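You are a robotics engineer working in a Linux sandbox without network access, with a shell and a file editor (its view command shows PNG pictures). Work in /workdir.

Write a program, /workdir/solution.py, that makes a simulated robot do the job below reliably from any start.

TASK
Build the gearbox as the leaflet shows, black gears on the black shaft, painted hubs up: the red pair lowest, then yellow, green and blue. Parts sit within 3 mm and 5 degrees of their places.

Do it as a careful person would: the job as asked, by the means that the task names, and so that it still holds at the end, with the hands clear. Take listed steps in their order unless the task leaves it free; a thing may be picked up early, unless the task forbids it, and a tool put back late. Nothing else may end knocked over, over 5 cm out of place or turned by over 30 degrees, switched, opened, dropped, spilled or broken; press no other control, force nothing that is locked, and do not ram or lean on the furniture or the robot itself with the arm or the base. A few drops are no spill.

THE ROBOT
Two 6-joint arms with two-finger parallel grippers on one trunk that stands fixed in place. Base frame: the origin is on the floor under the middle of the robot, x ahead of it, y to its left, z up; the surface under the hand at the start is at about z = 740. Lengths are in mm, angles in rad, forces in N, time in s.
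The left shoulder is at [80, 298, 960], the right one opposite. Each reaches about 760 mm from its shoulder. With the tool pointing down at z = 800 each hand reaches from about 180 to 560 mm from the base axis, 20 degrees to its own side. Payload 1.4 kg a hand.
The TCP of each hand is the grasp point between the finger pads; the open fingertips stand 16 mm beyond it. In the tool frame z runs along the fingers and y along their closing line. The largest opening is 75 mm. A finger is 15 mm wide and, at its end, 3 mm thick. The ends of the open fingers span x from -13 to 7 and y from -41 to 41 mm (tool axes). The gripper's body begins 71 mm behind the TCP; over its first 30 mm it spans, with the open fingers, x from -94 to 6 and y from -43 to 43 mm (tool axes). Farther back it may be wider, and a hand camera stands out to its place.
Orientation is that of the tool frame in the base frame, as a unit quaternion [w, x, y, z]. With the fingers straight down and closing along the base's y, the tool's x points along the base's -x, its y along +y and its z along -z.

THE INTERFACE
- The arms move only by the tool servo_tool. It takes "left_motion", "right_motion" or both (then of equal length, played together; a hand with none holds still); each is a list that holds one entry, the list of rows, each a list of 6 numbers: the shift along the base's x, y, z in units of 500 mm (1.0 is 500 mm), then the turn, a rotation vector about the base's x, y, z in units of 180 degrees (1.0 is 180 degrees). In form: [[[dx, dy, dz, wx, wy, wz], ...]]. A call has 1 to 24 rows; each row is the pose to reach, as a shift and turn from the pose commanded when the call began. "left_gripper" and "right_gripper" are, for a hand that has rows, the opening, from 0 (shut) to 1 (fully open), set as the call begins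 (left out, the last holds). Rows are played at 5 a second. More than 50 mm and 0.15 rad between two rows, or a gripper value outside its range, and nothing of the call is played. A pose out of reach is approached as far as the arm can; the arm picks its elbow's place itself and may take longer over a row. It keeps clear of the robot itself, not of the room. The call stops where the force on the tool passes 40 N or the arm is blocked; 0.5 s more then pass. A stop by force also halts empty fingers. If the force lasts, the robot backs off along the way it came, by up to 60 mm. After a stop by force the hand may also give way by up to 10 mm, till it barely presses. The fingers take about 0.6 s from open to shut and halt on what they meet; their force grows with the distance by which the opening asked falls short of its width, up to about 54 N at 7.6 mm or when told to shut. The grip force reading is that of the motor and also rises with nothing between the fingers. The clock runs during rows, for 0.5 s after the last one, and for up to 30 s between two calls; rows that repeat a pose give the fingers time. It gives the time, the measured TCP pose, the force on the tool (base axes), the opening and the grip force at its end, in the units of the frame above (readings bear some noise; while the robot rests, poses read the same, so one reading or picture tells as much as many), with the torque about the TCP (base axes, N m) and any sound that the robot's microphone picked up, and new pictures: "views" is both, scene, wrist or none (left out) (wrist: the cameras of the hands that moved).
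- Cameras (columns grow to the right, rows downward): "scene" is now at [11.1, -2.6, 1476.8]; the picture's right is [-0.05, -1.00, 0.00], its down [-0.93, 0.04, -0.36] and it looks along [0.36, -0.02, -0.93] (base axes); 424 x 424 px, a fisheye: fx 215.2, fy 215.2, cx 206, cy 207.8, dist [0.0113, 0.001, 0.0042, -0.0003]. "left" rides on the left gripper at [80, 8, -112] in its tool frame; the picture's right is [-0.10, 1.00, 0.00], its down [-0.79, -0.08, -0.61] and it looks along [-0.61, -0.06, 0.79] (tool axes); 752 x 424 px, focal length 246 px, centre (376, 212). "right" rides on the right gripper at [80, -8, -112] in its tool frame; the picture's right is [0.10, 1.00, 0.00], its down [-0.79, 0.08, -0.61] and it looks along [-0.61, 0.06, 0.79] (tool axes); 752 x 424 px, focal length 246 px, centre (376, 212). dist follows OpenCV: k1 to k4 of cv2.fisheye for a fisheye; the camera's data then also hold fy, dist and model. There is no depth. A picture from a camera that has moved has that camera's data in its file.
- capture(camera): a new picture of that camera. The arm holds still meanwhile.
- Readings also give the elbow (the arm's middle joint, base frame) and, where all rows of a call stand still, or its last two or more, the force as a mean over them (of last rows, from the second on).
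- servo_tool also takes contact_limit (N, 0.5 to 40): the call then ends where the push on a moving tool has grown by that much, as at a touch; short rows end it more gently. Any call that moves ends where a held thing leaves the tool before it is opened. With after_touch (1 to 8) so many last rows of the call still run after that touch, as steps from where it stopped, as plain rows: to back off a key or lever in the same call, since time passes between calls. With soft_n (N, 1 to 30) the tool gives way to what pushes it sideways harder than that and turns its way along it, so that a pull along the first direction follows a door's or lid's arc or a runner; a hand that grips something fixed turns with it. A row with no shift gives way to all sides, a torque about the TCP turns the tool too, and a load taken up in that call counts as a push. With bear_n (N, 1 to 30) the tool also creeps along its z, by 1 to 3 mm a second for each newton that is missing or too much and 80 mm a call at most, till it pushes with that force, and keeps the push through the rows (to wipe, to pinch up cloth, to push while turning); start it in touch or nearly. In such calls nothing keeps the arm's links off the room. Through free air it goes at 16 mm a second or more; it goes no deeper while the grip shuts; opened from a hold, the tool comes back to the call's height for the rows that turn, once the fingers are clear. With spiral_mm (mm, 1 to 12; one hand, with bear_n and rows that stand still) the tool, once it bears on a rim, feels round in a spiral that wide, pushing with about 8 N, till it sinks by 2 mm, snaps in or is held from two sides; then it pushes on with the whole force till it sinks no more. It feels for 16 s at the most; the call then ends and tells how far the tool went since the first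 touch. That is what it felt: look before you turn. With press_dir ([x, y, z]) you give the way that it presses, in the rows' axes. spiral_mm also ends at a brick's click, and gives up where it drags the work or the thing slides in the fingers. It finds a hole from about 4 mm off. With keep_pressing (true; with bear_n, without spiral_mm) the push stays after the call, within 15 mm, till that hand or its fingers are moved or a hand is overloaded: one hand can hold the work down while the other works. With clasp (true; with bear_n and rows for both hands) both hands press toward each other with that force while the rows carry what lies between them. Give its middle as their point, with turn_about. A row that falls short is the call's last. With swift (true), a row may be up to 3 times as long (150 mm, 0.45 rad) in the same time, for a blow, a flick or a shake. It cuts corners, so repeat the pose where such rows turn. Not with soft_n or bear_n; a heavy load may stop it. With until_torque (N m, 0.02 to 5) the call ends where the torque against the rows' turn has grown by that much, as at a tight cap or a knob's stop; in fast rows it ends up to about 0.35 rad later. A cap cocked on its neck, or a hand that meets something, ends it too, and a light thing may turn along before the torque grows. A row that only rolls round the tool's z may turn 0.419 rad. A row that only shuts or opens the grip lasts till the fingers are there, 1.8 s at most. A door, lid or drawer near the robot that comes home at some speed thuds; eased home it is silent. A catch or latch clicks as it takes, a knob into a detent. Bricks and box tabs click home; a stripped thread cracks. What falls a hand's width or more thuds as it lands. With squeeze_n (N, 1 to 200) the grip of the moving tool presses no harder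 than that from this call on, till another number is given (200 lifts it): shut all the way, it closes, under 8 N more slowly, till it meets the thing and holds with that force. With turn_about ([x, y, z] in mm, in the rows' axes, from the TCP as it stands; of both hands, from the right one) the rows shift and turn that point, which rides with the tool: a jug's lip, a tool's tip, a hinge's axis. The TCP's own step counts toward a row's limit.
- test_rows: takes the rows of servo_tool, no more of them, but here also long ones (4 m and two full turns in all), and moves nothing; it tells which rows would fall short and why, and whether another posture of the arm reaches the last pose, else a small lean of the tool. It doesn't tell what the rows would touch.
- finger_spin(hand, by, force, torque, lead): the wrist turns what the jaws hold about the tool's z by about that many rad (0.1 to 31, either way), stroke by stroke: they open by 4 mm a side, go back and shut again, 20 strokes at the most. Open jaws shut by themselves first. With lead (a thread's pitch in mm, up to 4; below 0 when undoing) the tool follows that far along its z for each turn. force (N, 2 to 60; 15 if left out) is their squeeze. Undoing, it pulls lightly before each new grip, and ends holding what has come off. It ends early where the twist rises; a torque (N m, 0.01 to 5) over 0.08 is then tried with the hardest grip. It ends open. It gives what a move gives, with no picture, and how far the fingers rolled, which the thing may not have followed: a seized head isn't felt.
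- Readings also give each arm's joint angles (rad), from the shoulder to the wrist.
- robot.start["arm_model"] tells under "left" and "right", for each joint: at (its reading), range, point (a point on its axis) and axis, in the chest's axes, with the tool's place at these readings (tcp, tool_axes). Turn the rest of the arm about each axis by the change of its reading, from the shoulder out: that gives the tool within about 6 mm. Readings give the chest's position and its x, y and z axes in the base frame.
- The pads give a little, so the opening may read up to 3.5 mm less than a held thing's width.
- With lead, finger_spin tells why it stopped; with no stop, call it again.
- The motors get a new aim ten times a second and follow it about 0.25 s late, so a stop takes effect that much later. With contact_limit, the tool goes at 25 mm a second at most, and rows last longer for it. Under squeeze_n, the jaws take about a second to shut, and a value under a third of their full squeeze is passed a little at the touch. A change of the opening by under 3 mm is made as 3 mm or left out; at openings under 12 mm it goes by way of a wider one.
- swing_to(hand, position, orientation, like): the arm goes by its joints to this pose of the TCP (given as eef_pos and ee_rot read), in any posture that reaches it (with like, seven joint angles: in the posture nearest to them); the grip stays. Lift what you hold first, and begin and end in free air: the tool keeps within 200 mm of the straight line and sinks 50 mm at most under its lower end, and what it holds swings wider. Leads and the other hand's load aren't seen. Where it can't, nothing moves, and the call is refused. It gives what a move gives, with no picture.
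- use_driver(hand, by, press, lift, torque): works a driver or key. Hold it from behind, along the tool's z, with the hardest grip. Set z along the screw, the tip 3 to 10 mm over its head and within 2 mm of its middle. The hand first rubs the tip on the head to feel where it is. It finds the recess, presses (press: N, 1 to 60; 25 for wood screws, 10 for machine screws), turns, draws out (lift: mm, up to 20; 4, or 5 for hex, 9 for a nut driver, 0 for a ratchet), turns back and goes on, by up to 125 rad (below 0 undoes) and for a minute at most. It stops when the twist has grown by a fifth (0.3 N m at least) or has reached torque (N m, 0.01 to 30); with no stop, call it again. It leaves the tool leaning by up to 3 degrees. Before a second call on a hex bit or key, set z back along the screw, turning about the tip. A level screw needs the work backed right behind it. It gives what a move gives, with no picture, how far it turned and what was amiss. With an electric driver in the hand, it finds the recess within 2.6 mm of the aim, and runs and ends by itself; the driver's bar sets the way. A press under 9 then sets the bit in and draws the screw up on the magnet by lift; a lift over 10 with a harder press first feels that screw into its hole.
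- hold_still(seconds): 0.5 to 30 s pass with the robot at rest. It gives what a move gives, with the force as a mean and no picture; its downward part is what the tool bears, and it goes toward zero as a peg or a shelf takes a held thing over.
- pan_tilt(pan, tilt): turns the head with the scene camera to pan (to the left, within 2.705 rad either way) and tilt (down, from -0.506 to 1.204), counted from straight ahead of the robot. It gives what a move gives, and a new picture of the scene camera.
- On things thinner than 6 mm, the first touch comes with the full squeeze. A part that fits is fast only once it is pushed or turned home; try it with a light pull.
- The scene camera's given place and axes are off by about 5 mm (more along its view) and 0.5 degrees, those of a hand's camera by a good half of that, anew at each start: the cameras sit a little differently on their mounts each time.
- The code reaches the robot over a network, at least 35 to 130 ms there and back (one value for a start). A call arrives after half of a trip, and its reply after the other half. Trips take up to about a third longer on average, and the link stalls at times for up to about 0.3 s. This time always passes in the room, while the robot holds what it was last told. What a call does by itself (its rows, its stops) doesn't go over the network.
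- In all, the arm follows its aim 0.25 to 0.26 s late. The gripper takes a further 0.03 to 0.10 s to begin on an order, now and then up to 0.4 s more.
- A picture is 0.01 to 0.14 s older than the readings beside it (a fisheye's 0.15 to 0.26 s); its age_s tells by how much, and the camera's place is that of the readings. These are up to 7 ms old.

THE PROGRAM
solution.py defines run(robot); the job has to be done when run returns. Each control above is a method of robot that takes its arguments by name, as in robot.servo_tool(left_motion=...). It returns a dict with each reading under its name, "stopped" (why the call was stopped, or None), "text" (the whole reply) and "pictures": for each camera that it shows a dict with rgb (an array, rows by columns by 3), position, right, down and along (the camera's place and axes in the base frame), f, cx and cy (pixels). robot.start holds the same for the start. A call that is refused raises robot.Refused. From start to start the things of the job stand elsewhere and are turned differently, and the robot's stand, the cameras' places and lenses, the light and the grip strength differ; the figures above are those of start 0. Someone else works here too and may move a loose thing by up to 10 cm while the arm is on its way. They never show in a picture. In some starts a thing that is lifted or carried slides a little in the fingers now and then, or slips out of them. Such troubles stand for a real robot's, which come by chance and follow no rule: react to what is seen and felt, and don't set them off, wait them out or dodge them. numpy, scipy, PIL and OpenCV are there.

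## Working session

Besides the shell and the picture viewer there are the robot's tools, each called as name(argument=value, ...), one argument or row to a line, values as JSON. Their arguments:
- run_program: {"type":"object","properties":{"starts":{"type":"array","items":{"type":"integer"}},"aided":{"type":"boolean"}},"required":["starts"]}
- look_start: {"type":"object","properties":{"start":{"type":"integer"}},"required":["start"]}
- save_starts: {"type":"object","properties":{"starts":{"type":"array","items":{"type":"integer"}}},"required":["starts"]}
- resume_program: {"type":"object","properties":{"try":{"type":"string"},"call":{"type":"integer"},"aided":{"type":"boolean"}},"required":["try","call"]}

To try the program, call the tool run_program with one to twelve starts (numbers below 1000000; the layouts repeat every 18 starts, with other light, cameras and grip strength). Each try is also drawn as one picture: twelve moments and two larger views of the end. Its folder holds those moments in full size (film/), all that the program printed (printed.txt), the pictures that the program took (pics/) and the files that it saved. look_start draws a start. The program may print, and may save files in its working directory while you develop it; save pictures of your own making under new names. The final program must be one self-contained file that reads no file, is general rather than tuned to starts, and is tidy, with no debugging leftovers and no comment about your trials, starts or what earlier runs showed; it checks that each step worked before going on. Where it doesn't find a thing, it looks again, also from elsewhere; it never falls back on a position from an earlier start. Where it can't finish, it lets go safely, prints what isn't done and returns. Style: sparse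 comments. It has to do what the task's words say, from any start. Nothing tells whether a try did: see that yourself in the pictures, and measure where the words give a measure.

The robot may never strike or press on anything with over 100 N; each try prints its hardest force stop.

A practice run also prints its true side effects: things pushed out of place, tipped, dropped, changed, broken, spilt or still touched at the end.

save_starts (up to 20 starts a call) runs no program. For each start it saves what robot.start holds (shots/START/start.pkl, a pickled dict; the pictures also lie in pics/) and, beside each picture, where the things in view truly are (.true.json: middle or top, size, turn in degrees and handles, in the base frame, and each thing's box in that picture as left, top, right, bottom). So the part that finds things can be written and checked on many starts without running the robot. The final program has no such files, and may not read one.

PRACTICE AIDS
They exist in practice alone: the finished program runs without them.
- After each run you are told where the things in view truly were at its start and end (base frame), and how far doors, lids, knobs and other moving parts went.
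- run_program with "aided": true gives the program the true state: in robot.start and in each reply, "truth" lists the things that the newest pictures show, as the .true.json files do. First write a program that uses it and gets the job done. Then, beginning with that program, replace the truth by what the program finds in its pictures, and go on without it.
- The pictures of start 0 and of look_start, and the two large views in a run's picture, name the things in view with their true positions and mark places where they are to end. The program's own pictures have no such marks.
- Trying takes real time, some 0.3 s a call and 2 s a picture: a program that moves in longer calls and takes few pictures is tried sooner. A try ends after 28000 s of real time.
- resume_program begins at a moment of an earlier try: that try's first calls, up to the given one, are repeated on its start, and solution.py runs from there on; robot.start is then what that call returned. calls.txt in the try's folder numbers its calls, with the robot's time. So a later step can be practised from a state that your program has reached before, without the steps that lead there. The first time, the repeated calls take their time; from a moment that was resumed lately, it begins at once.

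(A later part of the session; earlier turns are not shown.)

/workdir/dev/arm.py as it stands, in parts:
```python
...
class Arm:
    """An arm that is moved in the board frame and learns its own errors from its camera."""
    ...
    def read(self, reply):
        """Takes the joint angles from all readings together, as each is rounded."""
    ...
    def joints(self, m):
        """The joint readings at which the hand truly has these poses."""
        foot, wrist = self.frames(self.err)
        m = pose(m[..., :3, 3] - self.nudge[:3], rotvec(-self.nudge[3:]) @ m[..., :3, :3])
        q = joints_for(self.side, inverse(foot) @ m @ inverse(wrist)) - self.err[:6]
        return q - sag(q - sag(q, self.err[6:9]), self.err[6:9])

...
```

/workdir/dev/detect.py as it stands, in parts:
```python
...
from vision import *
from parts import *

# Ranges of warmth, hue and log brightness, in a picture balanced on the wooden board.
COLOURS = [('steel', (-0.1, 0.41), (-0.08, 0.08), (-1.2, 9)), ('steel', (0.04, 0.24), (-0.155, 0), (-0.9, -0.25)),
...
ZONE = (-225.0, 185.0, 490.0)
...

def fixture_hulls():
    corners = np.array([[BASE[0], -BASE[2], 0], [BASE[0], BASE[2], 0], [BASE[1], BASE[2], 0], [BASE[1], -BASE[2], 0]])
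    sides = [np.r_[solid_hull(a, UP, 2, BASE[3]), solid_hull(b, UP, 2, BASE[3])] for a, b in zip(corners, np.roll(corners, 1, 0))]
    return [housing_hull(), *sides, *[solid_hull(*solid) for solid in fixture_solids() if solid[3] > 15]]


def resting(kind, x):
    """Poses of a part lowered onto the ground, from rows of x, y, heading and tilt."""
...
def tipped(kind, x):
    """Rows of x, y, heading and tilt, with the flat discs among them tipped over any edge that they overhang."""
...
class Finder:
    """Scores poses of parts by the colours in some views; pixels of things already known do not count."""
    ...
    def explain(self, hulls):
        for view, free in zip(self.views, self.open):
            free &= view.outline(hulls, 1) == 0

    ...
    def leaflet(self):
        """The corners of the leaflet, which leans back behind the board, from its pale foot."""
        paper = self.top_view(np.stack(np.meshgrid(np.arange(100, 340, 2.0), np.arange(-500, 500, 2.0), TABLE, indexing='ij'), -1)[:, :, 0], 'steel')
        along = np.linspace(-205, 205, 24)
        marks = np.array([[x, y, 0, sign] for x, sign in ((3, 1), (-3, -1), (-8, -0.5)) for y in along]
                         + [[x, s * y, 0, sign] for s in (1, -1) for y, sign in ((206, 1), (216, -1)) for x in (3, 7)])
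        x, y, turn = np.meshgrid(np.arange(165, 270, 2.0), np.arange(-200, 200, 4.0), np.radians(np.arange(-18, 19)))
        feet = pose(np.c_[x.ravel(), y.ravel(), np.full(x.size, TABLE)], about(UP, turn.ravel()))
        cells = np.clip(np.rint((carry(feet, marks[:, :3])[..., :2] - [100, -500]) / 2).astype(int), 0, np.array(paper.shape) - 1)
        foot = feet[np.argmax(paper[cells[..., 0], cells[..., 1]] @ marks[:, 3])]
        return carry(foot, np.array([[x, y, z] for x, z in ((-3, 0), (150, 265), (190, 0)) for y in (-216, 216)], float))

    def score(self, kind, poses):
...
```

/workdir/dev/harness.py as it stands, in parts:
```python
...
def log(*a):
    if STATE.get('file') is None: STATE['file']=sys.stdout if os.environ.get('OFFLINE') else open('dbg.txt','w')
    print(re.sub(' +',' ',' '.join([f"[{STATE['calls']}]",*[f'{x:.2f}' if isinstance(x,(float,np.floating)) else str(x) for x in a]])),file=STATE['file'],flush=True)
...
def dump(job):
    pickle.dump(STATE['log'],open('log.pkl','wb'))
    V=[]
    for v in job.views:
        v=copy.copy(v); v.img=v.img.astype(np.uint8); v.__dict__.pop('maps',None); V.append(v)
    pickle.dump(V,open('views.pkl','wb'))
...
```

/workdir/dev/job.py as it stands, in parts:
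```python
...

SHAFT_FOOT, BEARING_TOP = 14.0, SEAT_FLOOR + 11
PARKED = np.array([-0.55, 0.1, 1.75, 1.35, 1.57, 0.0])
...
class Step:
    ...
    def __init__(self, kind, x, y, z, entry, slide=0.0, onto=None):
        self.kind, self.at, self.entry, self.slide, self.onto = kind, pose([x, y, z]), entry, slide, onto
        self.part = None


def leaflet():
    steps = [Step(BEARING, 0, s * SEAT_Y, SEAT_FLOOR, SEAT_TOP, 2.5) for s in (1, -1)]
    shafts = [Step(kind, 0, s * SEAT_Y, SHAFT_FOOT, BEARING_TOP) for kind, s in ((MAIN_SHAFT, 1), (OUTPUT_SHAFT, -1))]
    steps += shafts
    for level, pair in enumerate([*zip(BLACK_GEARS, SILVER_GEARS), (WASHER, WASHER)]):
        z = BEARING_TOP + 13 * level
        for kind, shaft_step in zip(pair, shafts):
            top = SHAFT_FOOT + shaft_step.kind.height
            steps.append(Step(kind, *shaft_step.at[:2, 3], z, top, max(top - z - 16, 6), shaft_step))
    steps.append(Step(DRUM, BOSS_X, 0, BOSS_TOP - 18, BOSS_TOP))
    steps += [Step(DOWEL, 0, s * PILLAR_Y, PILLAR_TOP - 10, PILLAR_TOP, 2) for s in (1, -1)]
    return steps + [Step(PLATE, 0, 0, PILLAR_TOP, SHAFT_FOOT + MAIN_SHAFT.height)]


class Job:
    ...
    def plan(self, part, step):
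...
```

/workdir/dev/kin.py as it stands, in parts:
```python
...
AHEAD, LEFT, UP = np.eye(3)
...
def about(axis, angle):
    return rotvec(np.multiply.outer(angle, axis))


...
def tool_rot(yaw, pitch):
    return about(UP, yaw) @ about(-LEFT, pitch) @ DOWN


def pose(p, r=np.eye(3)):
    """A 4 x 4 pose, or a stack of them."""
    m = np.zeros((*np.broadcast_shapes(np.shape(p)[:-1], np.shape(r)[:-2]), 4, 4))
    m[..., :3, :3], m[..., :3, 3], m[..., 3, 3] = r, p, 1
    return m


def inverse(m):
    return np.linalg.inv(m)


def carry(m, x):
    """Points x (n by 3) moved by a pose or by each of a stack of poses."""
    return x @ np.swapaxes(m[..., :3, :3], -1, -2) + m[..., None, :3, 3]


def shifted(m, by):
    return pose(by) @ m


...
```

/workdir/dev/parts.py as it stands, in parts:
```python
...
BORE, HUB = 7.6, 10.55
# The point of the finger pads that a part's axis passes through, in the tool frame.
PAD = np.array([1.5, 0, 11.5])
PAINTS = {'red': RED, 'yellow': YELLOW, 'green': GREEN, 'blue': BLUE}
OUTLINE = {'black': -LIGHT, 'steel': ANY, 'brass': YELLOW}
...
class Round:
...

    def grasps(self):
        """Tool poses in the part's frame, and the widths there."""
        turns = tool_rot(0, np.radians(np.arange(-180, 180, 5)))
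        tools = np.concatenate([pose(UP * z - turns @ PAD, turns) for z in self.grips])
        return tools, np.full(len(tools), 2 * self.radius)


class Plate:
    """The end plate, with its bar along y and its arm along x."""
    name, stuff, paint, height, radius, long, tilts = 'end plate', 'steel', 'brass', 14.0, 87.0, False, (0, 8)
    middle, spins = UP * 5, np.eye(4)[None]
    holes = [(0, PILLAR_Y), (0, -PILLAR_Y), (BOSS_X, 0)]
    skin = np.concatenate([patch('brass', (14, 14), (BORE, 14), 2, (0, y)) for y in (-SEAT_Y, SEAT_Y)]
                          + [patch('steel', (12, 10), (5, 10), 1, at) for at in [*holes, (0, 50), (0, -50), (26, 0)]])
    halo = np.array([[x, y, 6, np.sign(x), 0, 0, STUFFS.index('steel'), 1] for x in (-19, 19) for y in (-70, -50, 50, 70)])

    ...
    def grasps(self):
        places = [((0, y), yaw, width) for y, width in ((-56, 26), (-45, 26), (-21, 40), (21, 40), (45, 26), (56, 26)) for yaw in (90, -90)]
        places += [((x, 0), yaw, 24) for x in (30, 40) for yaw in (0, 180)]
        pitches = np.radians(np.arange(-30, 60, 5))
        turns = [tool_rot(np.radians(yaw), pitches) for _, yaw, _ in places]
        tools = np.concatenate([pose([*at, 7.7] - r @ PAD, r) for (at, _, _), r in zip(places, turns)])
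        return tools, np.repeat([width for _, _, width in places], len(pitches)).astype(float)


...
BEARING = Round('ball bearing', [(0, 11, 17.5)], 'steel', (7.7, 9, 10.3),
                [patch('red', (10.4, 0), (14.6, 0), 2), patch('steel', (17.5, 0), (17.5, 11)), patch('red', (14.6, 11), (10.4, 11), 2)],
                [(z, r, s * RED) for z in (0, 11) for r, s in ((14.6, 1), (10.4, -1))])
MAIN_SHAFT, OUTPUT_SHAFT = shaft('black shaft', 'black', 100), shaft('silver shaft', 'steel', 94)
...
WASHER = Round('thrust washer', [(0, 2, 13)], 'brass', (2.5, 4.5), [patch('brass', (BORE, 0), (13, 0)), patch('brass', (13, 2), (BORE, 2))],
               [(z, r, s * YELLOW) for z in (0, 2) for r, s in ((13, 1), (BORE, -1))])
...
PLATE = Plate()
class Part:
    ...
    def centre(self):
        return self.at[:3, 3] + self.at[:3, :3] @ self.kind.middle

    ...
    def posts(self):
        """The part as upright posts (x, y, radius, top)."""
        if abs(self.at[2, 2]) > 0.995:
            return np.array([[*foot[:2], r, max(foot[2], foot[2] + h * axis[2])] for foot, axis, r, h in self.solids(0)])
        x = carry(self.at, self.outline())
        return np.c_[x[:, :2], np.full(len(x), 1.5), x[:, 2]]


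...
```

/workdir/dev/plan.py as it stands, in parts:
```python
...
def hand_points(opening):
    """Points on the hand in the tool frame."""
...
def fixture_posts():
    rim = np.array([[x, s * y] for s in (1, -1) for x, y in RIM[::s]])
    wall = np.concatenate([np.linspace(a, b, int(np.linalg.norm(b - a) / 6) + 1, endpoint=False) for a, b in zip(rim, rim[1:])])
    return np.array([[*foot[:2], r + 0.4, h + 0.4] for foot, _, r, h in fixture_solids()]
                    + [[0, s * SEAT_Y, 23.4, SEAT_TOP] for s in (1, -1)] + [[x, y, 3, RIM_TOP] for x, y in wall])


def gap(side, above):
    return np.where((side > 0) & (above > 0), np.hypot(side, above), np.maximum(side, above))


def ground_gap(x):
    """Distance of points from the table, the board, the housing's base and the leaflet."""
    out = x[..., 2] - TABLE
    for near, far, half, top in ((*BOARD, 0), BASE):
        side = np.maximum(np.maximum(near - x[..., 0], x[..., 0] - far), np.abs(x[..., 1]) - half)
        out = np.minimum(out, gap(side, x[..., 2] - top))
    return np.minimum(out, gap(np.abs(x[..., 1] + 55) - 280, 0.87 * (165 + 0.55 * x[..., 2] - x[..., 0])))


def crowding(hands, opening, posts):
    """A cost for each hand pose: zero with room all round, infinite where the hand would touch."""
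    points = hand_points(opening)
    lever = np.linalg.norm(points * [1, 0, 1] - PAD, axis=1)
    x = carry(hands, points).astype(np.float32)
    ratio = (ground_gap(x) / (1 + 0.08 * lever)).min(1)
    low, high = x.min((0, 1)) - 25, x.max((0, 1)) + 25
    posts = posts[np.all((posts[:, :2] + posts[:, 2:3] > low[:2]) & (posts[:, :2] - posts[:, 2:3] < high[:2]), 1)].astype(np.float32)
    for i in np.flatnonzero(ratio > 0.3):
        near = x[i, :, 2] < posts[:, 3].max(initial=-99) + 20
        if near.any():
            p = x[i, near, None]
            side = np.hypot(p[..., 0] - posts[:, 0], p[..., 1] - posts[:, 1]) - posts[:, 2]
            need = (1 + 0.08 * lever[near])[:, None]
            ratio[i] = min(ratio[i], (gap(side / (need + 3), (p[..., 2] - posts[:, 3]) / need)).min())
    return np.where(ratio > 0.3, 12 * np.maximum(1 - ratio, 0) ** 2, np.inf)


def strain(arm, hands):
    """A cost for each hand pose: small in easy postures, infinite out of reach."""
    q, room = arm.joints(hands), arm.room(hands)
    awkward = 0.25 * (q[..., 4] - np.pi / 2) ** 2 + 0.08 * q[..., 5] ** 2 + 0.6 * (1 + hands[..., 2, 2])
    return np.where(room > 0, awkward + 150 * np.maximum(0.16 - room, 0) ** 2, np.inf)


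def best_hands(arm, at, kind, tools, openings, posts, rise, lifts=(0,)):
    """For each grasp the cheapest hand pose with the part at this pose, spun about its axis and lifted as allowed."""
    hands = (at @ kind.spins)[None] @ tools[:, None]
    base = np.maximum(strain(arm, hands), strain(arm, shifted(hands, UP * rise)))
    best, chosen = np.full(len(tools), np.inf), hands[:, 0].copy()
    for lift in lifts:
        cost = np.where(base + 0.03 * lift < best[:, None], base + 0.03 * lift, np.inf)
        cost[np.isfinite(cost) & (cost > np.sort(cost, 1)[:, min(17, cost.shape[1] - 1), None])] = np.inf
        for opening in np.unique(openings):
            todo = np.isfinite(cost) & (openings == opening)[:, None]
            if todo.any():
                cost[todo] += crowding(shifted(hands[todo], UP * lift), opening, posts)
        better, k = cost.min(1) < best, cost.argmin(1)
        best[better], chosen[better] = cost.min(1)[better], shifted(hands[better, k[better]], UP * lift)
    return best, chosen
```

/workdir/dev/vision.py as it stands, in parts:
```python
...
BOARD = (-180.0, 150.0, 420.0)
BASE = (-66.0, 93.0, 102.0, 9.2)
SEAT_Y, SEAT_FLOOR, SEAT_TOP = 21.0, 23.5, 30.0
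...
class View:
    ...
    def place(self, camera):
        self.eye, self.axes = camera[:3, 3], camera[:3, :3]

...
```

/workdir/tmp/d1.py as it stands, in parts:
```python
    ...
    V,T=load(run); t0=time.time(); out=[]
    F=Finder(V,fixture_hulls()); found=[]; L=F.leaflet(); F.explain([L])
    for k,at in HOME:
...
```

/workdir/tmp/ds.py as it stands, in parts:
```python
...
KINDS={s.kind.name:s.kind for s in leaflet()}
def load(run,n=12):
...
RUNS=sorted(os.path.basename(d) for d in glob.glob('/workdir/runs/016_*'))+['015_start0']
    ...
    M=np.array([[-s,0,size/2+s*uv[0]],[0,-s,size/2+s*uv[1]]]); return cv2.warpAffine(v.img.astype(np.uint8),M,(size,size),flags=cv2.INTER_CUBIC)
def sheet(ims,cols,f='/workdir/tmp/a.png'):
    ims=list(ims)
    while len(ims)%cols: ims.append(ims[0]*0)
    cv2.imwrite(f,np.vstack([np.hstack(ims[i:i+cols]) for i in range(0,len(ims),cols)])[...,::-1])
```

```bash
cd /workdir; python - <<'E'
s=open('dev/parts.py').read()
s=s.replace('''# The point of the finger pads that a part's axis passes through, in the tool frame.
PAD = np.array([1.5, 0, 11.5])
''','''# The point of the finger pads that a part's axis passes through, in the tool frame, and the same for a shallow grasp.
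PAD, TIP = np.array([1.5, 0, 11.5]), np.array([1.5, 0, 14.0])
''')
old=s[s.index("    def grasps(self):\n        \"\"\"Tool poses"):s.index("class Plate:")]
new='''    def grasps(self):
        """Tool poses in the part's frame, the widths there, and their costs."""
        turns = tool_rot(0, np.radians(np.arange(-180, 180, 5)))
        shallow = (6.0, PAD) if self.height < 4 else (self.grips[-1], TIP)
        rows = [(pose(UP * z - turns @ pad, turns), 2 * self.radius, 0.02 * abs(z - self.middle[2]) + cost)
                for z, pad, cost in [*[(z, PAD, 0) for z in self.grips], (*shallow, 1.5)]]
        if self.height > 4 and not self.long:
            turns = about(UP, np.radians([-30, -15, 0, 15, 30]))[None] @ about(AHEAD, np.radians([[90], [-90]])) @ about(LEFT, np.pi / 2)
            turns = about(UP, np.pi / 2) @ about(UP, -np.pi / 2) @ turns.reshape(-1, 3, 3)
            rows.append((pose(self.middle - turns @ (PAD + 2 * UP), turns), self.height, 0.5))
        return [np.concatenate(column) for column in zip(*[(t, np.full(len(t), w), np.full(len(t), c)) for t, w, c in rows])]


'''
new=new.replace("            turns = about(UP, np.pi / 2) @ about(UP, -np.pi / 2) @ turns.reshape(-1, 3, 3)\n","            turns = turns.reshape(-1, 3, 3)\n")
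s=s.replace(old,new)
s=s.replace("        return tools, np.repeat([width for _, _, width in places], len(pitches)).astype(float)","        widths, costs = np.repeat([(width, 0.02 * np.hypot(*at)) for at, _, width in places], len(pitches), 0).T\n        return tools, widths, costs")
open('dev/parts.py','w').write(s)

s=open('dev/plan.py').read()
s=s.replace("from parts import *\n","from parts import *\nfrom detect import *\n")
s=s[:s.index("def best_hands(")]+'''def open_to(width):
    return np.minimum(width + 13, 75.0)


def best_hands(arm, places, extra, tools, openings, posts, rise=25):
    """For each grasp the cheapest hand pose, and its cost, with the part at one of these places (each with an extra cost)."""
    hands = places[None] @ tools[:, None]
    cost = np.where((hands[..., 2, 2] < -0.4) & (np.abs(hands[..., 2, 1]) < 0.7), extra + 2 * hands[..., 2, 1] ** 2, np.inf)
    for height in (0, rise):
        ok = np.isfinite(cost)
        if ok.any():
            cost[ok] += strain(arm, shifted(hands[ok], UP * height)) / 2
    best, chosen, grasp = np.full(len(tools), np.inf), hands[:, 0].copy(), np.arange(len(tools))
    for k in np.argsort(cost, 1).T:
        todo = cost[grasp, k] < best - 0.03
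        for opening in np.unique(openings[todo]):
            g = np.flatnonzero(todo & (openings == opening))
            total = cost[g, k[g]] + crowding(hands[g, k[g]], opening, posts)
            g, total = g[total < best[g]], total[total < best[g]]
            best[g], chosen[g] = total, hands[g, k[g]]
    return best, chosen


def free_spots(board, posts, radius):
    """Free places on the board, ahead of each arm and between the two."""
    grid = np.stack(np.meshgrid(np.arange(BOARD[0] + radius + 14, BOARD[1] - radius - 14, 6),
                                np.arange(radius + 14 - BOARD[2], BOARD[2] - radius - 14, 6)), -1).reshape(-1, 2)
    room = np.linalg.norm(grid - np.clip(grid, [BASE[0], -BASE[2]], [BASE[1], BASE[2]]), axis=1)
    for x, y, r, _ in posts:
        room = np.minimum(room, np.linalg.norm(grid - [x, y], axis=1) - r)
    tight = 8 * np.maximum(radius + 40 - room, 0) + 1e4 * (room < radius + 8)
    ideals = carry(inverse(board), np.array([[400.0, y, 0] for y in (0, 260, -260)]))
    return [grid[np.argmin(np.linalg.norm(grid - ideal[:2], axis=1) + tight)] for ideal in ideals]


def stations(kind, spots, flat_only):
    """Ways to set a part down for a new grasp: its poses at rest, and tilted ones from which it falls that way."""
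    around, out = np.radians(np.arange(0, 360, 15.0)), []

    def poses(spot, headings, tilts):
        return resting(kind, np.array([[*spot, h + half, np.radians(-t if half else t)] for h in headings for t in tilts for half in (0, np.pi)]))

    for spot in spots:
        if kind is PLATE:
            out += [(poses(spot, [h], [0])[:1], None) for h in around[::2]]
            continue
        if kind not in (MAIN_SHAFT, OUTPUT_SHAFT):
            out.append((poses(spot, around[:12], [0]), None if kind.long or flat_only else poses(spot, around, [15, 30])))
        if not flat_only:
            out += [(poses(spot, [h], [90]), poses(spot, [h], [78, 102])) for h in around[::3]]
    return out


class Move:
    """A grasp of a part by an arm, and the places where it may be set down on the way; None for its own place."""

    def __init__(self, arm, tool, width, station):
        self.arm, self.tool, self.width, self.station = arm, tool, width, station


def plan_move(arms, part, step, posts, shake):
    """The first move of the cheapest way to the part's place. shake varies the choice of grasp."""
    kind = part.kind
    tools, widths, own = kind.grasps()
    own = own + shake(len(tools))

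    def table(places, extra=0.0, wanted=None, margin=13, rise=25):
        cost, hands = np.full((len(arms), len(tools)), np.inf), np.zeros((len(arms), len(tools), 4, 4))
        for k, arm in enumerate(arms):
            g = np.arange(len(tools)) if wanted is None else np.flatnonzero(wanted[k])
            if len(g):
                cost[k, g], hands[k, g] = best_hands(arm, places, extra, tools[g], open_to(widths[g]) - 13 + margin, posts, rise)
        return cost, hands

    def goal_costs(wanted):
        return table(*step.places(), wanted & (widths > 0.9 * widths.min() + 2 * (widths.min() < widths.max() and kind is not PLATE)), 6, step.entry - step.at[2, 3] + 10)[0] + 2 * own

    def move(cost, station):
        k, g = np.unravel_index(cost.argmin(), cost.shape)
        log('plan', arms[k].name, 'cost', cost[k, g], 'pick', pick[k, g], 'pitch', np.degrees(np.arctan2(tools[g, 0, 2], -tools[g, 2, 2])), 'width', widths[g], 'own', own[g], 'via', None if station is None else station[0][0, :3, 2:].T)  # DBG
        return Move(arms[k], inverse(part.at) @ hands[k, g], widths[g], station) if np.isfinite(cost[k, g]) else None

    pick, hands = table(part.at @ kind.spins)
    direct = pick + goal_costs(np.isfinite(pick) & (kind.long or part.tilt < 8))
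    if direct.min() < 4.5:
        return move(direct, None)
    options = stations(kind, free_spots(arms[0].board, posts, max(kind.radius, kind.height / 2)), part.tilt < 60 and kind.height < 93)
    takes = [table(rest)[0] for rest, _ in options]
    puts = [take if tilted is None else np.minimum(take, table(tilted, 1.0, ~np.isfinite(take))[0]) for take, (_, tilted) in zip(takes, options)]
    ready = [kind.long or rest[0, 2, 2] > 0.9 for rest, _ in options]
    goal = goal_costs(np.any([np.isfinite(take) & ok for take, ok in zip(takes, ready)], 0))
    to_go = np.array([(take + goal).min() if ok else np.inf for take, ok in zip(takes, ready)])
    for _ in range(2):
        onward = np.min([put + rest for put, rest in zip(puts, to_go)], 0) + own + 2.5
        to_go = np.minimum(to_go, [(take + onward).min() for take in takes])
    ways = [(direct, None)] + [(pick + put + own + 2.5 + rest, option) for put, rest, option in zip(puts, to_go, options)]
    return move(*min(ways, key=lambda way: way[0].min()))
'''
s=s.replace("wanted & (widths > 0.9 * widths.min() + 2 * (widths.min() < widths.max() and kind is not PLATE))","wanted")
open('dev/plan.py','w').write(s)

s=open('dev/job.py').read()
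s=s.replace('''        self.part = None

''','''        self.part = None

    def places(self):
        """The poses at which the part may be let go, and their costs."""
        lifts = np.array([h for h in (0, 2, 4, 7, 12, 20, 30, 42) if h <= self.slide], float)
        return shifted(self.at @ self.kind.spins, lifts[:, None, None] * UP).reshape(-1, 4, 4), np.repeat(0.03 * lifts, len(self.kind.spins))

''',1)
s=s.replace("SHAFT_FOOT, BEARING_TOP = 14.0, SEAT_FLOOR + 11","SHAFT_FOOT, BEARING_FOOT, DRUM_FOOT, DOWEL_FOOT = 14.0, 24.0, 14.3, 81.0\nBEARING_TOP = BEARING_FOOT + BEARING.height")
s=s.replace("s * SEAT_Y, SEAT_FLOOR, SEAT_TOP, 2.5","s * SEAT_Y, BEARING_FOOT, SEAT_TOP, 2.5").replace("BOSS_TOP - 18","DRUM_FOOT").replace("PILLAR_TOP - 10,","DOWEL_FOOT,")
open('dev/job.py','w').write(s)
E
cat > tmp/mk.py <<'E'
import sys,time; sys.path.insert(0,'/workdir/tmp')
from ds import *
from detect import *
def zone(x): return (x[...,0]>ZONE[0])&(x[...,0]<ZONE[1])&(abs(x[...,1])<ZONE[2])
HOME=[(MAIN_SHAFT,pose([105,150,0])),(OUTPUT_SHAFT,pose([105,-150,0])),(WASHER,pose([105,225,8])),(WASHER,pose([105,-225,8])),(PLATE,pose([-60,330,9],about(UP,np.pi/2)))]
for run in RUNS:
    V,T=load(run); out=[]
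    for t in T:
        if t.kind in (PLATE,MAIN_SHAFT,OUTPUT_SHAFT,WASHER): continue
        x=np.array([[*t.true[:2],0,np.radians(t.ttilt if t.ttilt>60 else 0)]])
        out.append((t.kind.name,resting(t.kind,x if t.kind.long else tipped(t.kind,x))[0]))
    pickle.dump(out+[(k.name,a) for k,a in HOME],open(f'/workdir/tmp/world_{run}.pkl','wb'))
E
python tmp/mk.py
cat > tmp/p1.py <<'E'
import sys,time; sys.path.insert(0,'/workdir/tmp')
from ds import *
import plan
lines=[]
builtins.log=lambda *a: lines.append(' '.join(f'{x:.1f}' if isinstance(x,(float,np.floating)) else str(x) for x in a).replace('\n',''))
for run in [r for r in RUNS if r.split('start')[1] in sys.argv[1:]]:
    cp=pickle.load(open(f'/workdir/runs/{run}/cp_17.pkl','rb')); arms=[]
    for x in cp['arms']: a=Arm.__new__(Arm); a.__dict__.update(x); arms.append(a)
    P=[Part(KINDS[n],a) for n,a in pickle.load(open(f'/workdir/tmp/world_{run}.pkl','rb'))]; T0=time.time()
    print('==',run,arms[0].board[:2,3].round())
    for st in leaflet():
        p=min([p for p in P if p.kind is st.kind and not p.fitted],key=lambda p:np.linalg.norm(p.centre-st.at[:3,3]*5))
        for k in range(5):
            t0=time.time(); posts=np.concatenate([fixture_posts(),*[q.posts() for q in P if q is not p]])
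            m=plan_move(arms,p,st,posts,np.zeros)
            if k or m is None or m.station or float(lines[-1].split()[3])>3.5: print(p.kind.name[:26],p.centre.round(),round(p.tilt),re.sub(' +',' ',lines[-1][5:]),f'{time.time()-t0:.0f}s',flush=True)
            if m is None or m.station is None: break
            p.at=m.station[0][0]
        p.at=st.at; p.fitted=True
    print(f'{time.time()-T0:.0f}s')
E
(python tmp/p1.py 19 20 > tmp/o1.txt 2>&1 & python tmp/p1.py 21 22 > tmp/o2.txt 2>&1; wait; cat tmp/o1.txt tmp/o2.txt)
```

```text
== 016_start19 [514. -88.]
black gear with the red hu [-88. 432.   3.] 90 left cost 4.4 pick 0.1 pitch 85.0 width 25.0 own 0.0 via [[ 0. 0. 1. ] [-117.5 80.5 0. ]] 8s
black gear with the red hu [-118.   80.    6.] 0 left cost 0.6 pick 0.2 pitch 50.0 width 25.0 own 0.0 via None 4s
silver gear with the green [ 162. -342.    2.] 24 left cost inf pick inf pitch -180.0 width 47.0 own 0.0 via None 3s
silver gear with the blue  [-192. -153.    1.] 26 right cost 2.7 pick 0.0 pitch -15.0 width 43.0 own 0.0 via [[ 0. 0. 1. ] [-108.5 -156.5 0. ]] 2s
silver gear with the blue  [-108. -156.    6.] 0 right cost 0.2 pick 0.0 pitch 15.0 width 43.0 own 0.0 via None 1s
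38s
== 016_start20 [520.  11.]
black gear with the blue h [-69. 433.   1.] 26 left cost 2.8 pick 0.1 pitch 15.0 width 40.0 own 0.0 via [[ 0. 0. 1.] [-62. 250. 0.]] 1s
black gear with the blue h [-62. 250.   6.] 0 left cost 0.2 pick 0.1 pitch 25.0 width 40.0 own 0.0 via None 0s
17s
== 016_start21 [529.  59.]
ball bearing [ -14. -351.    6.] 0 right cost 4.5 pick 0.1 pitch 25.0 width 35.0 own 1.6 via None 1s
black gear with the red hu [-213.  243.   -7.] 180 left cost 8.1 pick 0.2 pitch 155.0 width 25.0 own 0.0 via [[ 1. 0. 0. ] [-148. 164.5 12.5]] 9s
black gear with the red hu [-142.  164.   13.] 90 left cost 4.1 pick 0.0 pitch 70.0 width 25.0 own 0.0 via [[ 0. 0. 1. ] [-141.5 164.5 0. ]] 9s
black gear with the red hu [-142.  164.    6.] 0 left cost 0.4 pick 0.1 pitch 30.0 width 25.0 own 0.0 via None 2s
silver gear with the green [-193. -208.    1.] 23 right cost 2.8 pick 0.0 pitch -15.0 width 47.0 own 0.0 via [[ 0. 0. 1. ] [-142.5 -364.5 0. ]] 2s
silver gear with the green [-142. -364.    6.] 0 right cost 0.3 pick 0.1 pitch 35.0 width 47.0 own 0.0 via None 1s
37s
== 016_start22 [580.  20.]
ball bearing [-187.  -14.    1.] 39 left cost 6.2 pick 0.1 pitch -10.0 width 35.0 own 0.0 via [[ 0. 0. 1. ] [-118.5 157.5 0. ]] 3s
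ball bearing [-118.  158.    6.] 0 left cost 3.5 pick 0.1 pitch 35.0 width 35.0 own 1.6 via None 1s
silver gear with the yello [-185. -252.    5.] 29 right cost 3.3 pick 0.1 pitch -5.0 width 52.0 own 0.0 via [[ 0. 0. 1.] [-140. -302. 0.]] 2s
silver gear with the yello [-140. -302.    6.] 0 right cost 0.7 pick 0.1 pitch 40.0 width 52.0 own 0.0 via None 1s
silver gear with the blue  [ 165. -361.    1.] 23 left cost inf pick inf pitch -180.0 width 43.0 own 0.0 via None 1s
15s
```

```bash
cd /workdir; cat > tmp/p2.py <<'E'
import sys,time; sys.path.insert(0,'/workdir/tmp')
from ds import *
from detect import *
for run,name in (('016_start19','silver gear with the green hub'),('016_start22','silver gear with the blue hub')):
    cp=pickle.load(open(f'/workdir/runs/{run}/cp_17.pkl','rb')); a=Arm.__new__(Arm); a.__dict__.update(cp['arms'][1])
    V,T=load(run); print(Finder(V,[]).leaflet()[:2].round(), np.degrees(a.err[:6]), [t.true for t in T if t.kind.name==name])
    p=[Part(KINDS[n],m) for n,m in pickle.load(open(f'/workdir/tmp/world_{run}.pkl','rb')) if n==name][0]
    to=carry(a.board,p.centre[None])[0]-[60,-300,0]; yaw=np.arctan2(to[1],to[0])
    for pitch in (35,40,45,50,55,60,65):
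        R=tool_rot(yaw,np.radians(pitch)); h=pose(p.centre+UP*3-R@PAD,R); x=carry(h,hand_points(56))
        reach=[d for d in range(-80,80,2) if a.room(shifted(h,d*AHEAD))>0]; full=[d for d in range(-80,80,2) if a.room(shifted(h,d*AHEAD))>-0.055]
        print(pitch,'spare',max(reach,default=None),max(full,default=None),'q',np.degrees(a.joints(h)).round(),'cam z',x[-30:,2].min().round(),'cam xy',x[-30:][x[-30:,2].argmin(),:2].round())
E
python tmp/p2.py
```

```text
[[ 226. -295.  -14.]
 [ 174.  134.  -14.]] [ 0.05  0.35  0.01  3.58  1.28 -2.63] [array([ 162. , -342. ,    2.5])]
35 spare 8 10 q [-13.  70.  47.  24.  88.   3.] cam z 44.0 cam xy [  17. -311.]
40 spare 28 30 q [-13.  64.  60.  11.  88.   3.] cam z 31.0 cam xy [  14. -311.]
45 spare 48 50 q [-13.  61.  70.  -0.  88.   3.] cam z 18.0 cam xy [  13. -310.]
50 spare 66 68 q [-13.  59.  78. -11.  88.   3.] cam z 5.0 cam xy [  12. -310.]
55 spare 78 78 q [-13.  58.  84. -22.  88.   3.] cam z -9.0 cam xy [  13. -310.]
60 spare 78 78 q [-13.  58.  90. -32.  88.   3.] cam z -22.0 cam xy [  14. -311.]
65 spare 78 78 q [-13.  58.  94. -42.  88.   3.] cam z -35.0 cam xy [  17. -311.]
[[ 210. -300.  -14.]
 [ 218.  132.  -14.]] [ 0.06  0.1  -0.36 -1.1  -0.94  0.1 ] [array([ 165. , -361. ,    0.5])]
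35 spare -44 -42 q [-4. 87. 14. 46. 91. -1.] cam z 43.0 cam xy [  17. -352.]
40 spare -24 -22 q [-4. 88. 14. 40. 91. -1.] cam z 30.0 cam xy [  14. -352.]
45 spare -4 -2 q [-4. 89. 14. 33. 90. -1.] cam z 17.0 cam xy [  13. -352.]
50 spare 14 16 q [-4. 76. 43. 12. 90. -1.] cam z 4.0 cam xy [  12. -352.]
55 spare 30 32 q [-4. 72. 55. -1. 90. -1.] cam z -10.0 cam xy [  13. -352.]
60 spare 44 46 q [ -4.  70.  63. -12.  90.  -0.] cam z -23.0 cam xy [  14. -352.]
65 spare 56 58 q [ -4.  70.  69. -23.  90.  -0.] cam z -36.0 cam xy [  17. -352.]
```

```bash
cd /workdir; python - <<'E'
s=open('dev/detect.py').read()
s=s.replace('"""The corners of the leaflet, which leans back behind the board, from its pale foot."""','"""The pose of the foot of the leaflet, which leans back behind the board."""')
s=s.replace("""        foot = feet[np.argmax(paper[cells[..., 0], cells[..., 1]] @ marks[:, 3])]
        return carry(foot, np.array([[x, y, z] for x, z in ((-3, 0), (150, 265), (190, 0)) for y in (-216, 216)], float))
""","""        return feet[np.argmax(paper[cells[..., 0], cells[..., 1]] @ marks[:, 3])]
""")
s=s.replace("""def fixture_hulls():
""","""def leaflet_hull(foot):
    return carry(foot, np.array([[x, y, z] for x, z in ((-3, 0), (150, 265), (190, 0)) for y in (-216, 216)], float))


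def fixture_hulls():
""")
open('dev/detect.py','w').write(s)
s=open('dev/plan.py').read()
s=s.replace("def ground_gap(x):","def ground_gap(x, leaflet):")
s=s.replace("""    return np.minimum(out, gap(np.abs(x[..., 1] + 55) - 280, 0.87 * (165 + 0.55 * x[..., 2] - x[..., 0])))
""","""    x = carry(inverse(leaflet).astype(x.dtype), x)
    return np.minimum(out, gap(np.abs(x[..., 1]) - 220, 0.5 * x[..., 2] - 0.87 * x[..., 0] - 4))
""")
s=s.replace("def crowding(hands, opening, posts):","def crowding(hands, opening, posts, leaflet):").replace("ground_gap(x) /","ground_gap(x, leaflet) /")
s=s.replace("openings, posts, rise=25):","openings, around, rise=25):").replace("opening, posts)\n            g, total","opening, *around)\n            g, total")
s=s.replace("def plan_move(arms, part, step, posts, shake):","def plan_move(arms, part, step, around, shake):").replace("- 13 + margin, posts, rise)","- 13 + margin, around, rise)").replace("free_spots(arms[0].board, posts,","free_spots(arms[0].board, around[0],")
s=s.replace("    around, out = np.radians(np.arange(0, 360, 15.0)), []","    turns, out = np.radians(np.arange(0, 360, 15.0)), []").replace("around[::2]","turns[::2]").replace("around[:12]","turns[:12]").replace("spot, around, [15","spot, turns, [15").replace("around[::3]","turns[::3]")
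open('dev/plan.py','w').write(s)
s=open('tmp/p1.py').read()
s=s.replace("    print('==',","    LF=Finder(load(run)[0],[]).leaflet()\n    for p in P:\n        if abs(p.tilt-90)<1: p.at=pose([-88-6.5,432.6,-1.5],about(LEFT,np.pi/2))\n    print('==',").replace("st,posts,np.zeros","st,(posts,LF),np.zeros")
open('tmp/p1.py','w').write(s)
s=open('tmp/d1.py').read()
s=s.replace("F.explain([L])","F.explain([leaflet_hull(L)])")
open('tmp/d1.py','w').write(s)
E
(python tmp/p1.py 19 23 24 27 29 > tmp/o1.txt 2>&1 & python tmp/p1.py 22 30 31 33 34 > tmp/o2.txt 2>&1; wait; cat tmp/o1.txt tmp/o2.txt | sed 's/gear with the//' | awk '!/ 0 (left|right) cost [012]\./')
```

```text
== 016_start19 [514. -88.]
black  red hu [-88. 433.  -1.] 90 left cost 6.1 pick 0.3 pitch 80.0 width 25.0 own 1.5 via [[ 0. 0. 1. ] [-117.5 80.5 0. ]] 8s
silver  green [ 162. -342.    2.] 24 left cost inf pick inf pitch -180.0 width 47.0 own 0.0 via None 2s
silver  blue  [-192. -153.    1.] 26 right cost 2.7 pick 0.0 pitch -15.0 width 43.0 own 0.0 via [[ 0. 0. 1. ] [-108.5 -156.5 0. ]] 1s
38s
== 016_start23 [529. -40.]
black  yellow [-188.   62.    1.] 40 right cost 2.9 pick 0.1 pitch -25.0 width 31.0 own 0.0 via [[ 0. 0. 1. ] [-144.5 -162.5 0. ]] 4s
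silver  blue  [-185.  -33.    4.] 36 right cost 2.9 pick 0.1 pitch -15.0 width 43.0 own 0.0 via [[ 0. 0. 1. ] [-108.5 -156.5 0. ]] 2s
39s
== 016_start24 [532.  59.]
ball bearing [ -37. -344.    6.] 0 right cost 4.7 pick 0.2 pitch 45.0 width 35.0 own 1.6 via None 5s
black  blue h [-187.  201.    3.] 34 left cost 2.7 pick 0.1 pitch -10.0 width 40.0 own 0.0 via [[ 0. 0. 1.] [-68. 184. 0.]] 2s
silver  blue  [-189. -278.    2.] 29 right cost 2.8 pick 0.1 pitch 0.0 width 43.0 own 0.0 via [[ 0. 0. 1. ] [-132.5 -60.5 0. ]] 2s
33s
== 016_start27 [520. -43.]
black  red hu [-217.  232.   -7.] 180 left cost 8.2 pick 0.1 pitch 155.0 width 25.0 own 0.0 via [[ 1. 0. 0. ] [-76. 254.5 12.5]] 7s
black  red hu [-70. 254.  13.] 90 left cost 4.3 pick 0.0 pitch 80.0 width 25.0 own 0.0 via [[ 0. 0. 1. ] [-117.5 26.5 0. ]] 6s
33s
== 016_start29 [526. -49.]
ball bearing [-185. -201.    3.] 46 right cost 3.4 pick 0.1 pitch -20.0 width 35.0 own 0.0 via [[ 0. 0. 1. ] [-106.5 -160.5 0. ]] 7s
silver  red h [-188. -286.    4.] 23 right cost 2.8 pick 0.0 pitch -10.0 width 58.0 own 0.0 via [[ 0. 0. 1.] [ -59. -185. 0.]] 6s
silver  yello [-188. -106.    3.] 26 right cost 2.8 pick 0.0 pitch -15.0 width 52.0 own 0.0 via [[ 0. 0. 1.] [-110. -152. 0.]] 2s
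38s
== 016_start22 [580.  20.]
ball bearing [-187.  -14.    1.] 39 left cost 6.2 pick 0.1 pitch -10.0 width 35.0 own 0.0 via [[ 0. 0. 1. ] [-118.5 157.5 0. ]] 3s
ball bearing [-118.  158.    6.] 0 left cost 3.5 pick 0.1 pitch 35.0 width 35.0 own 1.6 via None 1s
silver  yello [-185. -252.    5.] 29 right cost 3.3 pick 0.1 pitch -5.0 width 52.0 own 0.0 via [[ 0. 0. 1.] [-140. -302. 0.]] 2s
silver  blue  [ 165. -361.    1.] 23 left cost inf pick inf pitch -180.0 width 43.0 own 0.0 via None 1s
19s
== 016_start30 [526. -85.]
silver  red h [-191. -180.    3.] 21 right cost 2.7 pick 0.0 pitch -10.0 width 58.0 own 0.0 via [[ 0. 0. 1.] [-125. -143. 0.]] 4s
silver  green [-185. -282.    4.] 32 right cost 2.8 pick 0.0 pitch -15.0 width 47.0 own 0.0 via [[ 0. 0. 1. ] [-124.5 -148.5 0. ]] 2s
31s
== 016_start31 [511. -97.]
black  blue h [-187.  255.    3.] 34 right cost 2.9 pick 0.2 pitch -10.0 width 40.0 own 0.0 via [[ 0. 0. 1.] [-110. -158. 0.]] 1s
17s
== 016_start33 [526.  17.]
black  yellow [-188.  173.    1.] 40 left cost 2.8 pick 0.1 pitch -10.0 width 31.0 own 0.0 via [[ 0. 0. 1. ] [-42.5 251.5 0. ]] 2s
24s
== 016_start34 [535. -40.]
17s
```

```bash
cd /workdir; sed -i 's/None if kind.long or flat_only else poses(spot, turns, \[15, 30\])/None if kind.long else poses(spot, turns, [10, 20, 30])/' dev/plan.py
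sed -i 's/np.minimum(take, table(tilted, 1.0, ~np.isfinite(take))\[0\])/np.minimum(take, table(tilted, falls(tilted), ~np.isfinite(take))[0])/' dev/plan.py
python - <<'E'
s=open('/workdir/dev/plan.py').read()
s=s.replace('''class Move:''','''def falls(places):
    """The cost of letting a part go at a slant."""
    return 2 * np.abs(np.sin(2 * np.arccos(np.clip(places[:, 2, 2], -1, 1))))


class Move:''')
open('/workdir/dev/plan.py','w').write(s)
E
(python tmp/p1.py 19 > tmp/o1.txt 2>&1 & python tmp/p1.py 22 > tmp/o2.txt 2>&1; wait; cat tmp/o1.txt tmp/o2.txt | sed 's/gear with the//' | awk '!/ 0 (left|right) cost [012]\./')
```

```text
== 016_start19 [514. -88.]
black  red hu [-88. 433.  -1.] 90 left cost 6.9 pick 0.2 pitch 90.0 width 13.0 own 0.5 via [[ 0. 1. 0. ] [-153.5 386. 12.5]] 8s
black  red hu [-154.  392.   13.] 90 left cost 3.7 pick 0.3 pitch 50.0 width 25.0 own 0.0 via [[ 0. 0. 1. ] [-117.5 80.5 0. ]] 8s
silver  green [ 162. -342.    2.] 24 right cost 3.8 pick 0.2 pitch 65.0 width 47.0 own 0.0 via [[ 0. 0. 1. ] [-130.5 61.5 0. ]] 4s
silver  blue  [-192. -153.    1.] 26 right cost 2.7 pick 0.0 pitch -15.0 width 43.0 own 0.0 via [[ 0. 0. 1. ] [-108.5 -156.5 0. ]] 3s
51s
== 016_start22 [580.  20.]
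ball bearing [-187.  -14.    1.] 39 left cost 6.2 pick 0.1 pitch -10.0 width 35.0 own 0.0 via [[ 0. 0. 1. ] [-118.5 157.5 0. ]] 4s
ball bearing [-118.  158.    6.] 0 left cost 3.5 pick 0.1 pitch 35.0 width 35.0 own 1.6 via None 1s
silver  yello [-185. -252.    5.] 29 right cost 3.3 pick 0.1 pitch -5.0 width 52.0 own 0.0 via [[ 0. 0. 1.] [-140. -302. 0.]] 3s
silver  blue  [ 165. -361.    1.] 23 right cost 7.9 pick 3.5 pitch 70.0 width 43.0 own 0.0 via [[ 0. 0. 1. ] [-144.5 -294.5 0. ]] 2s
22s
```

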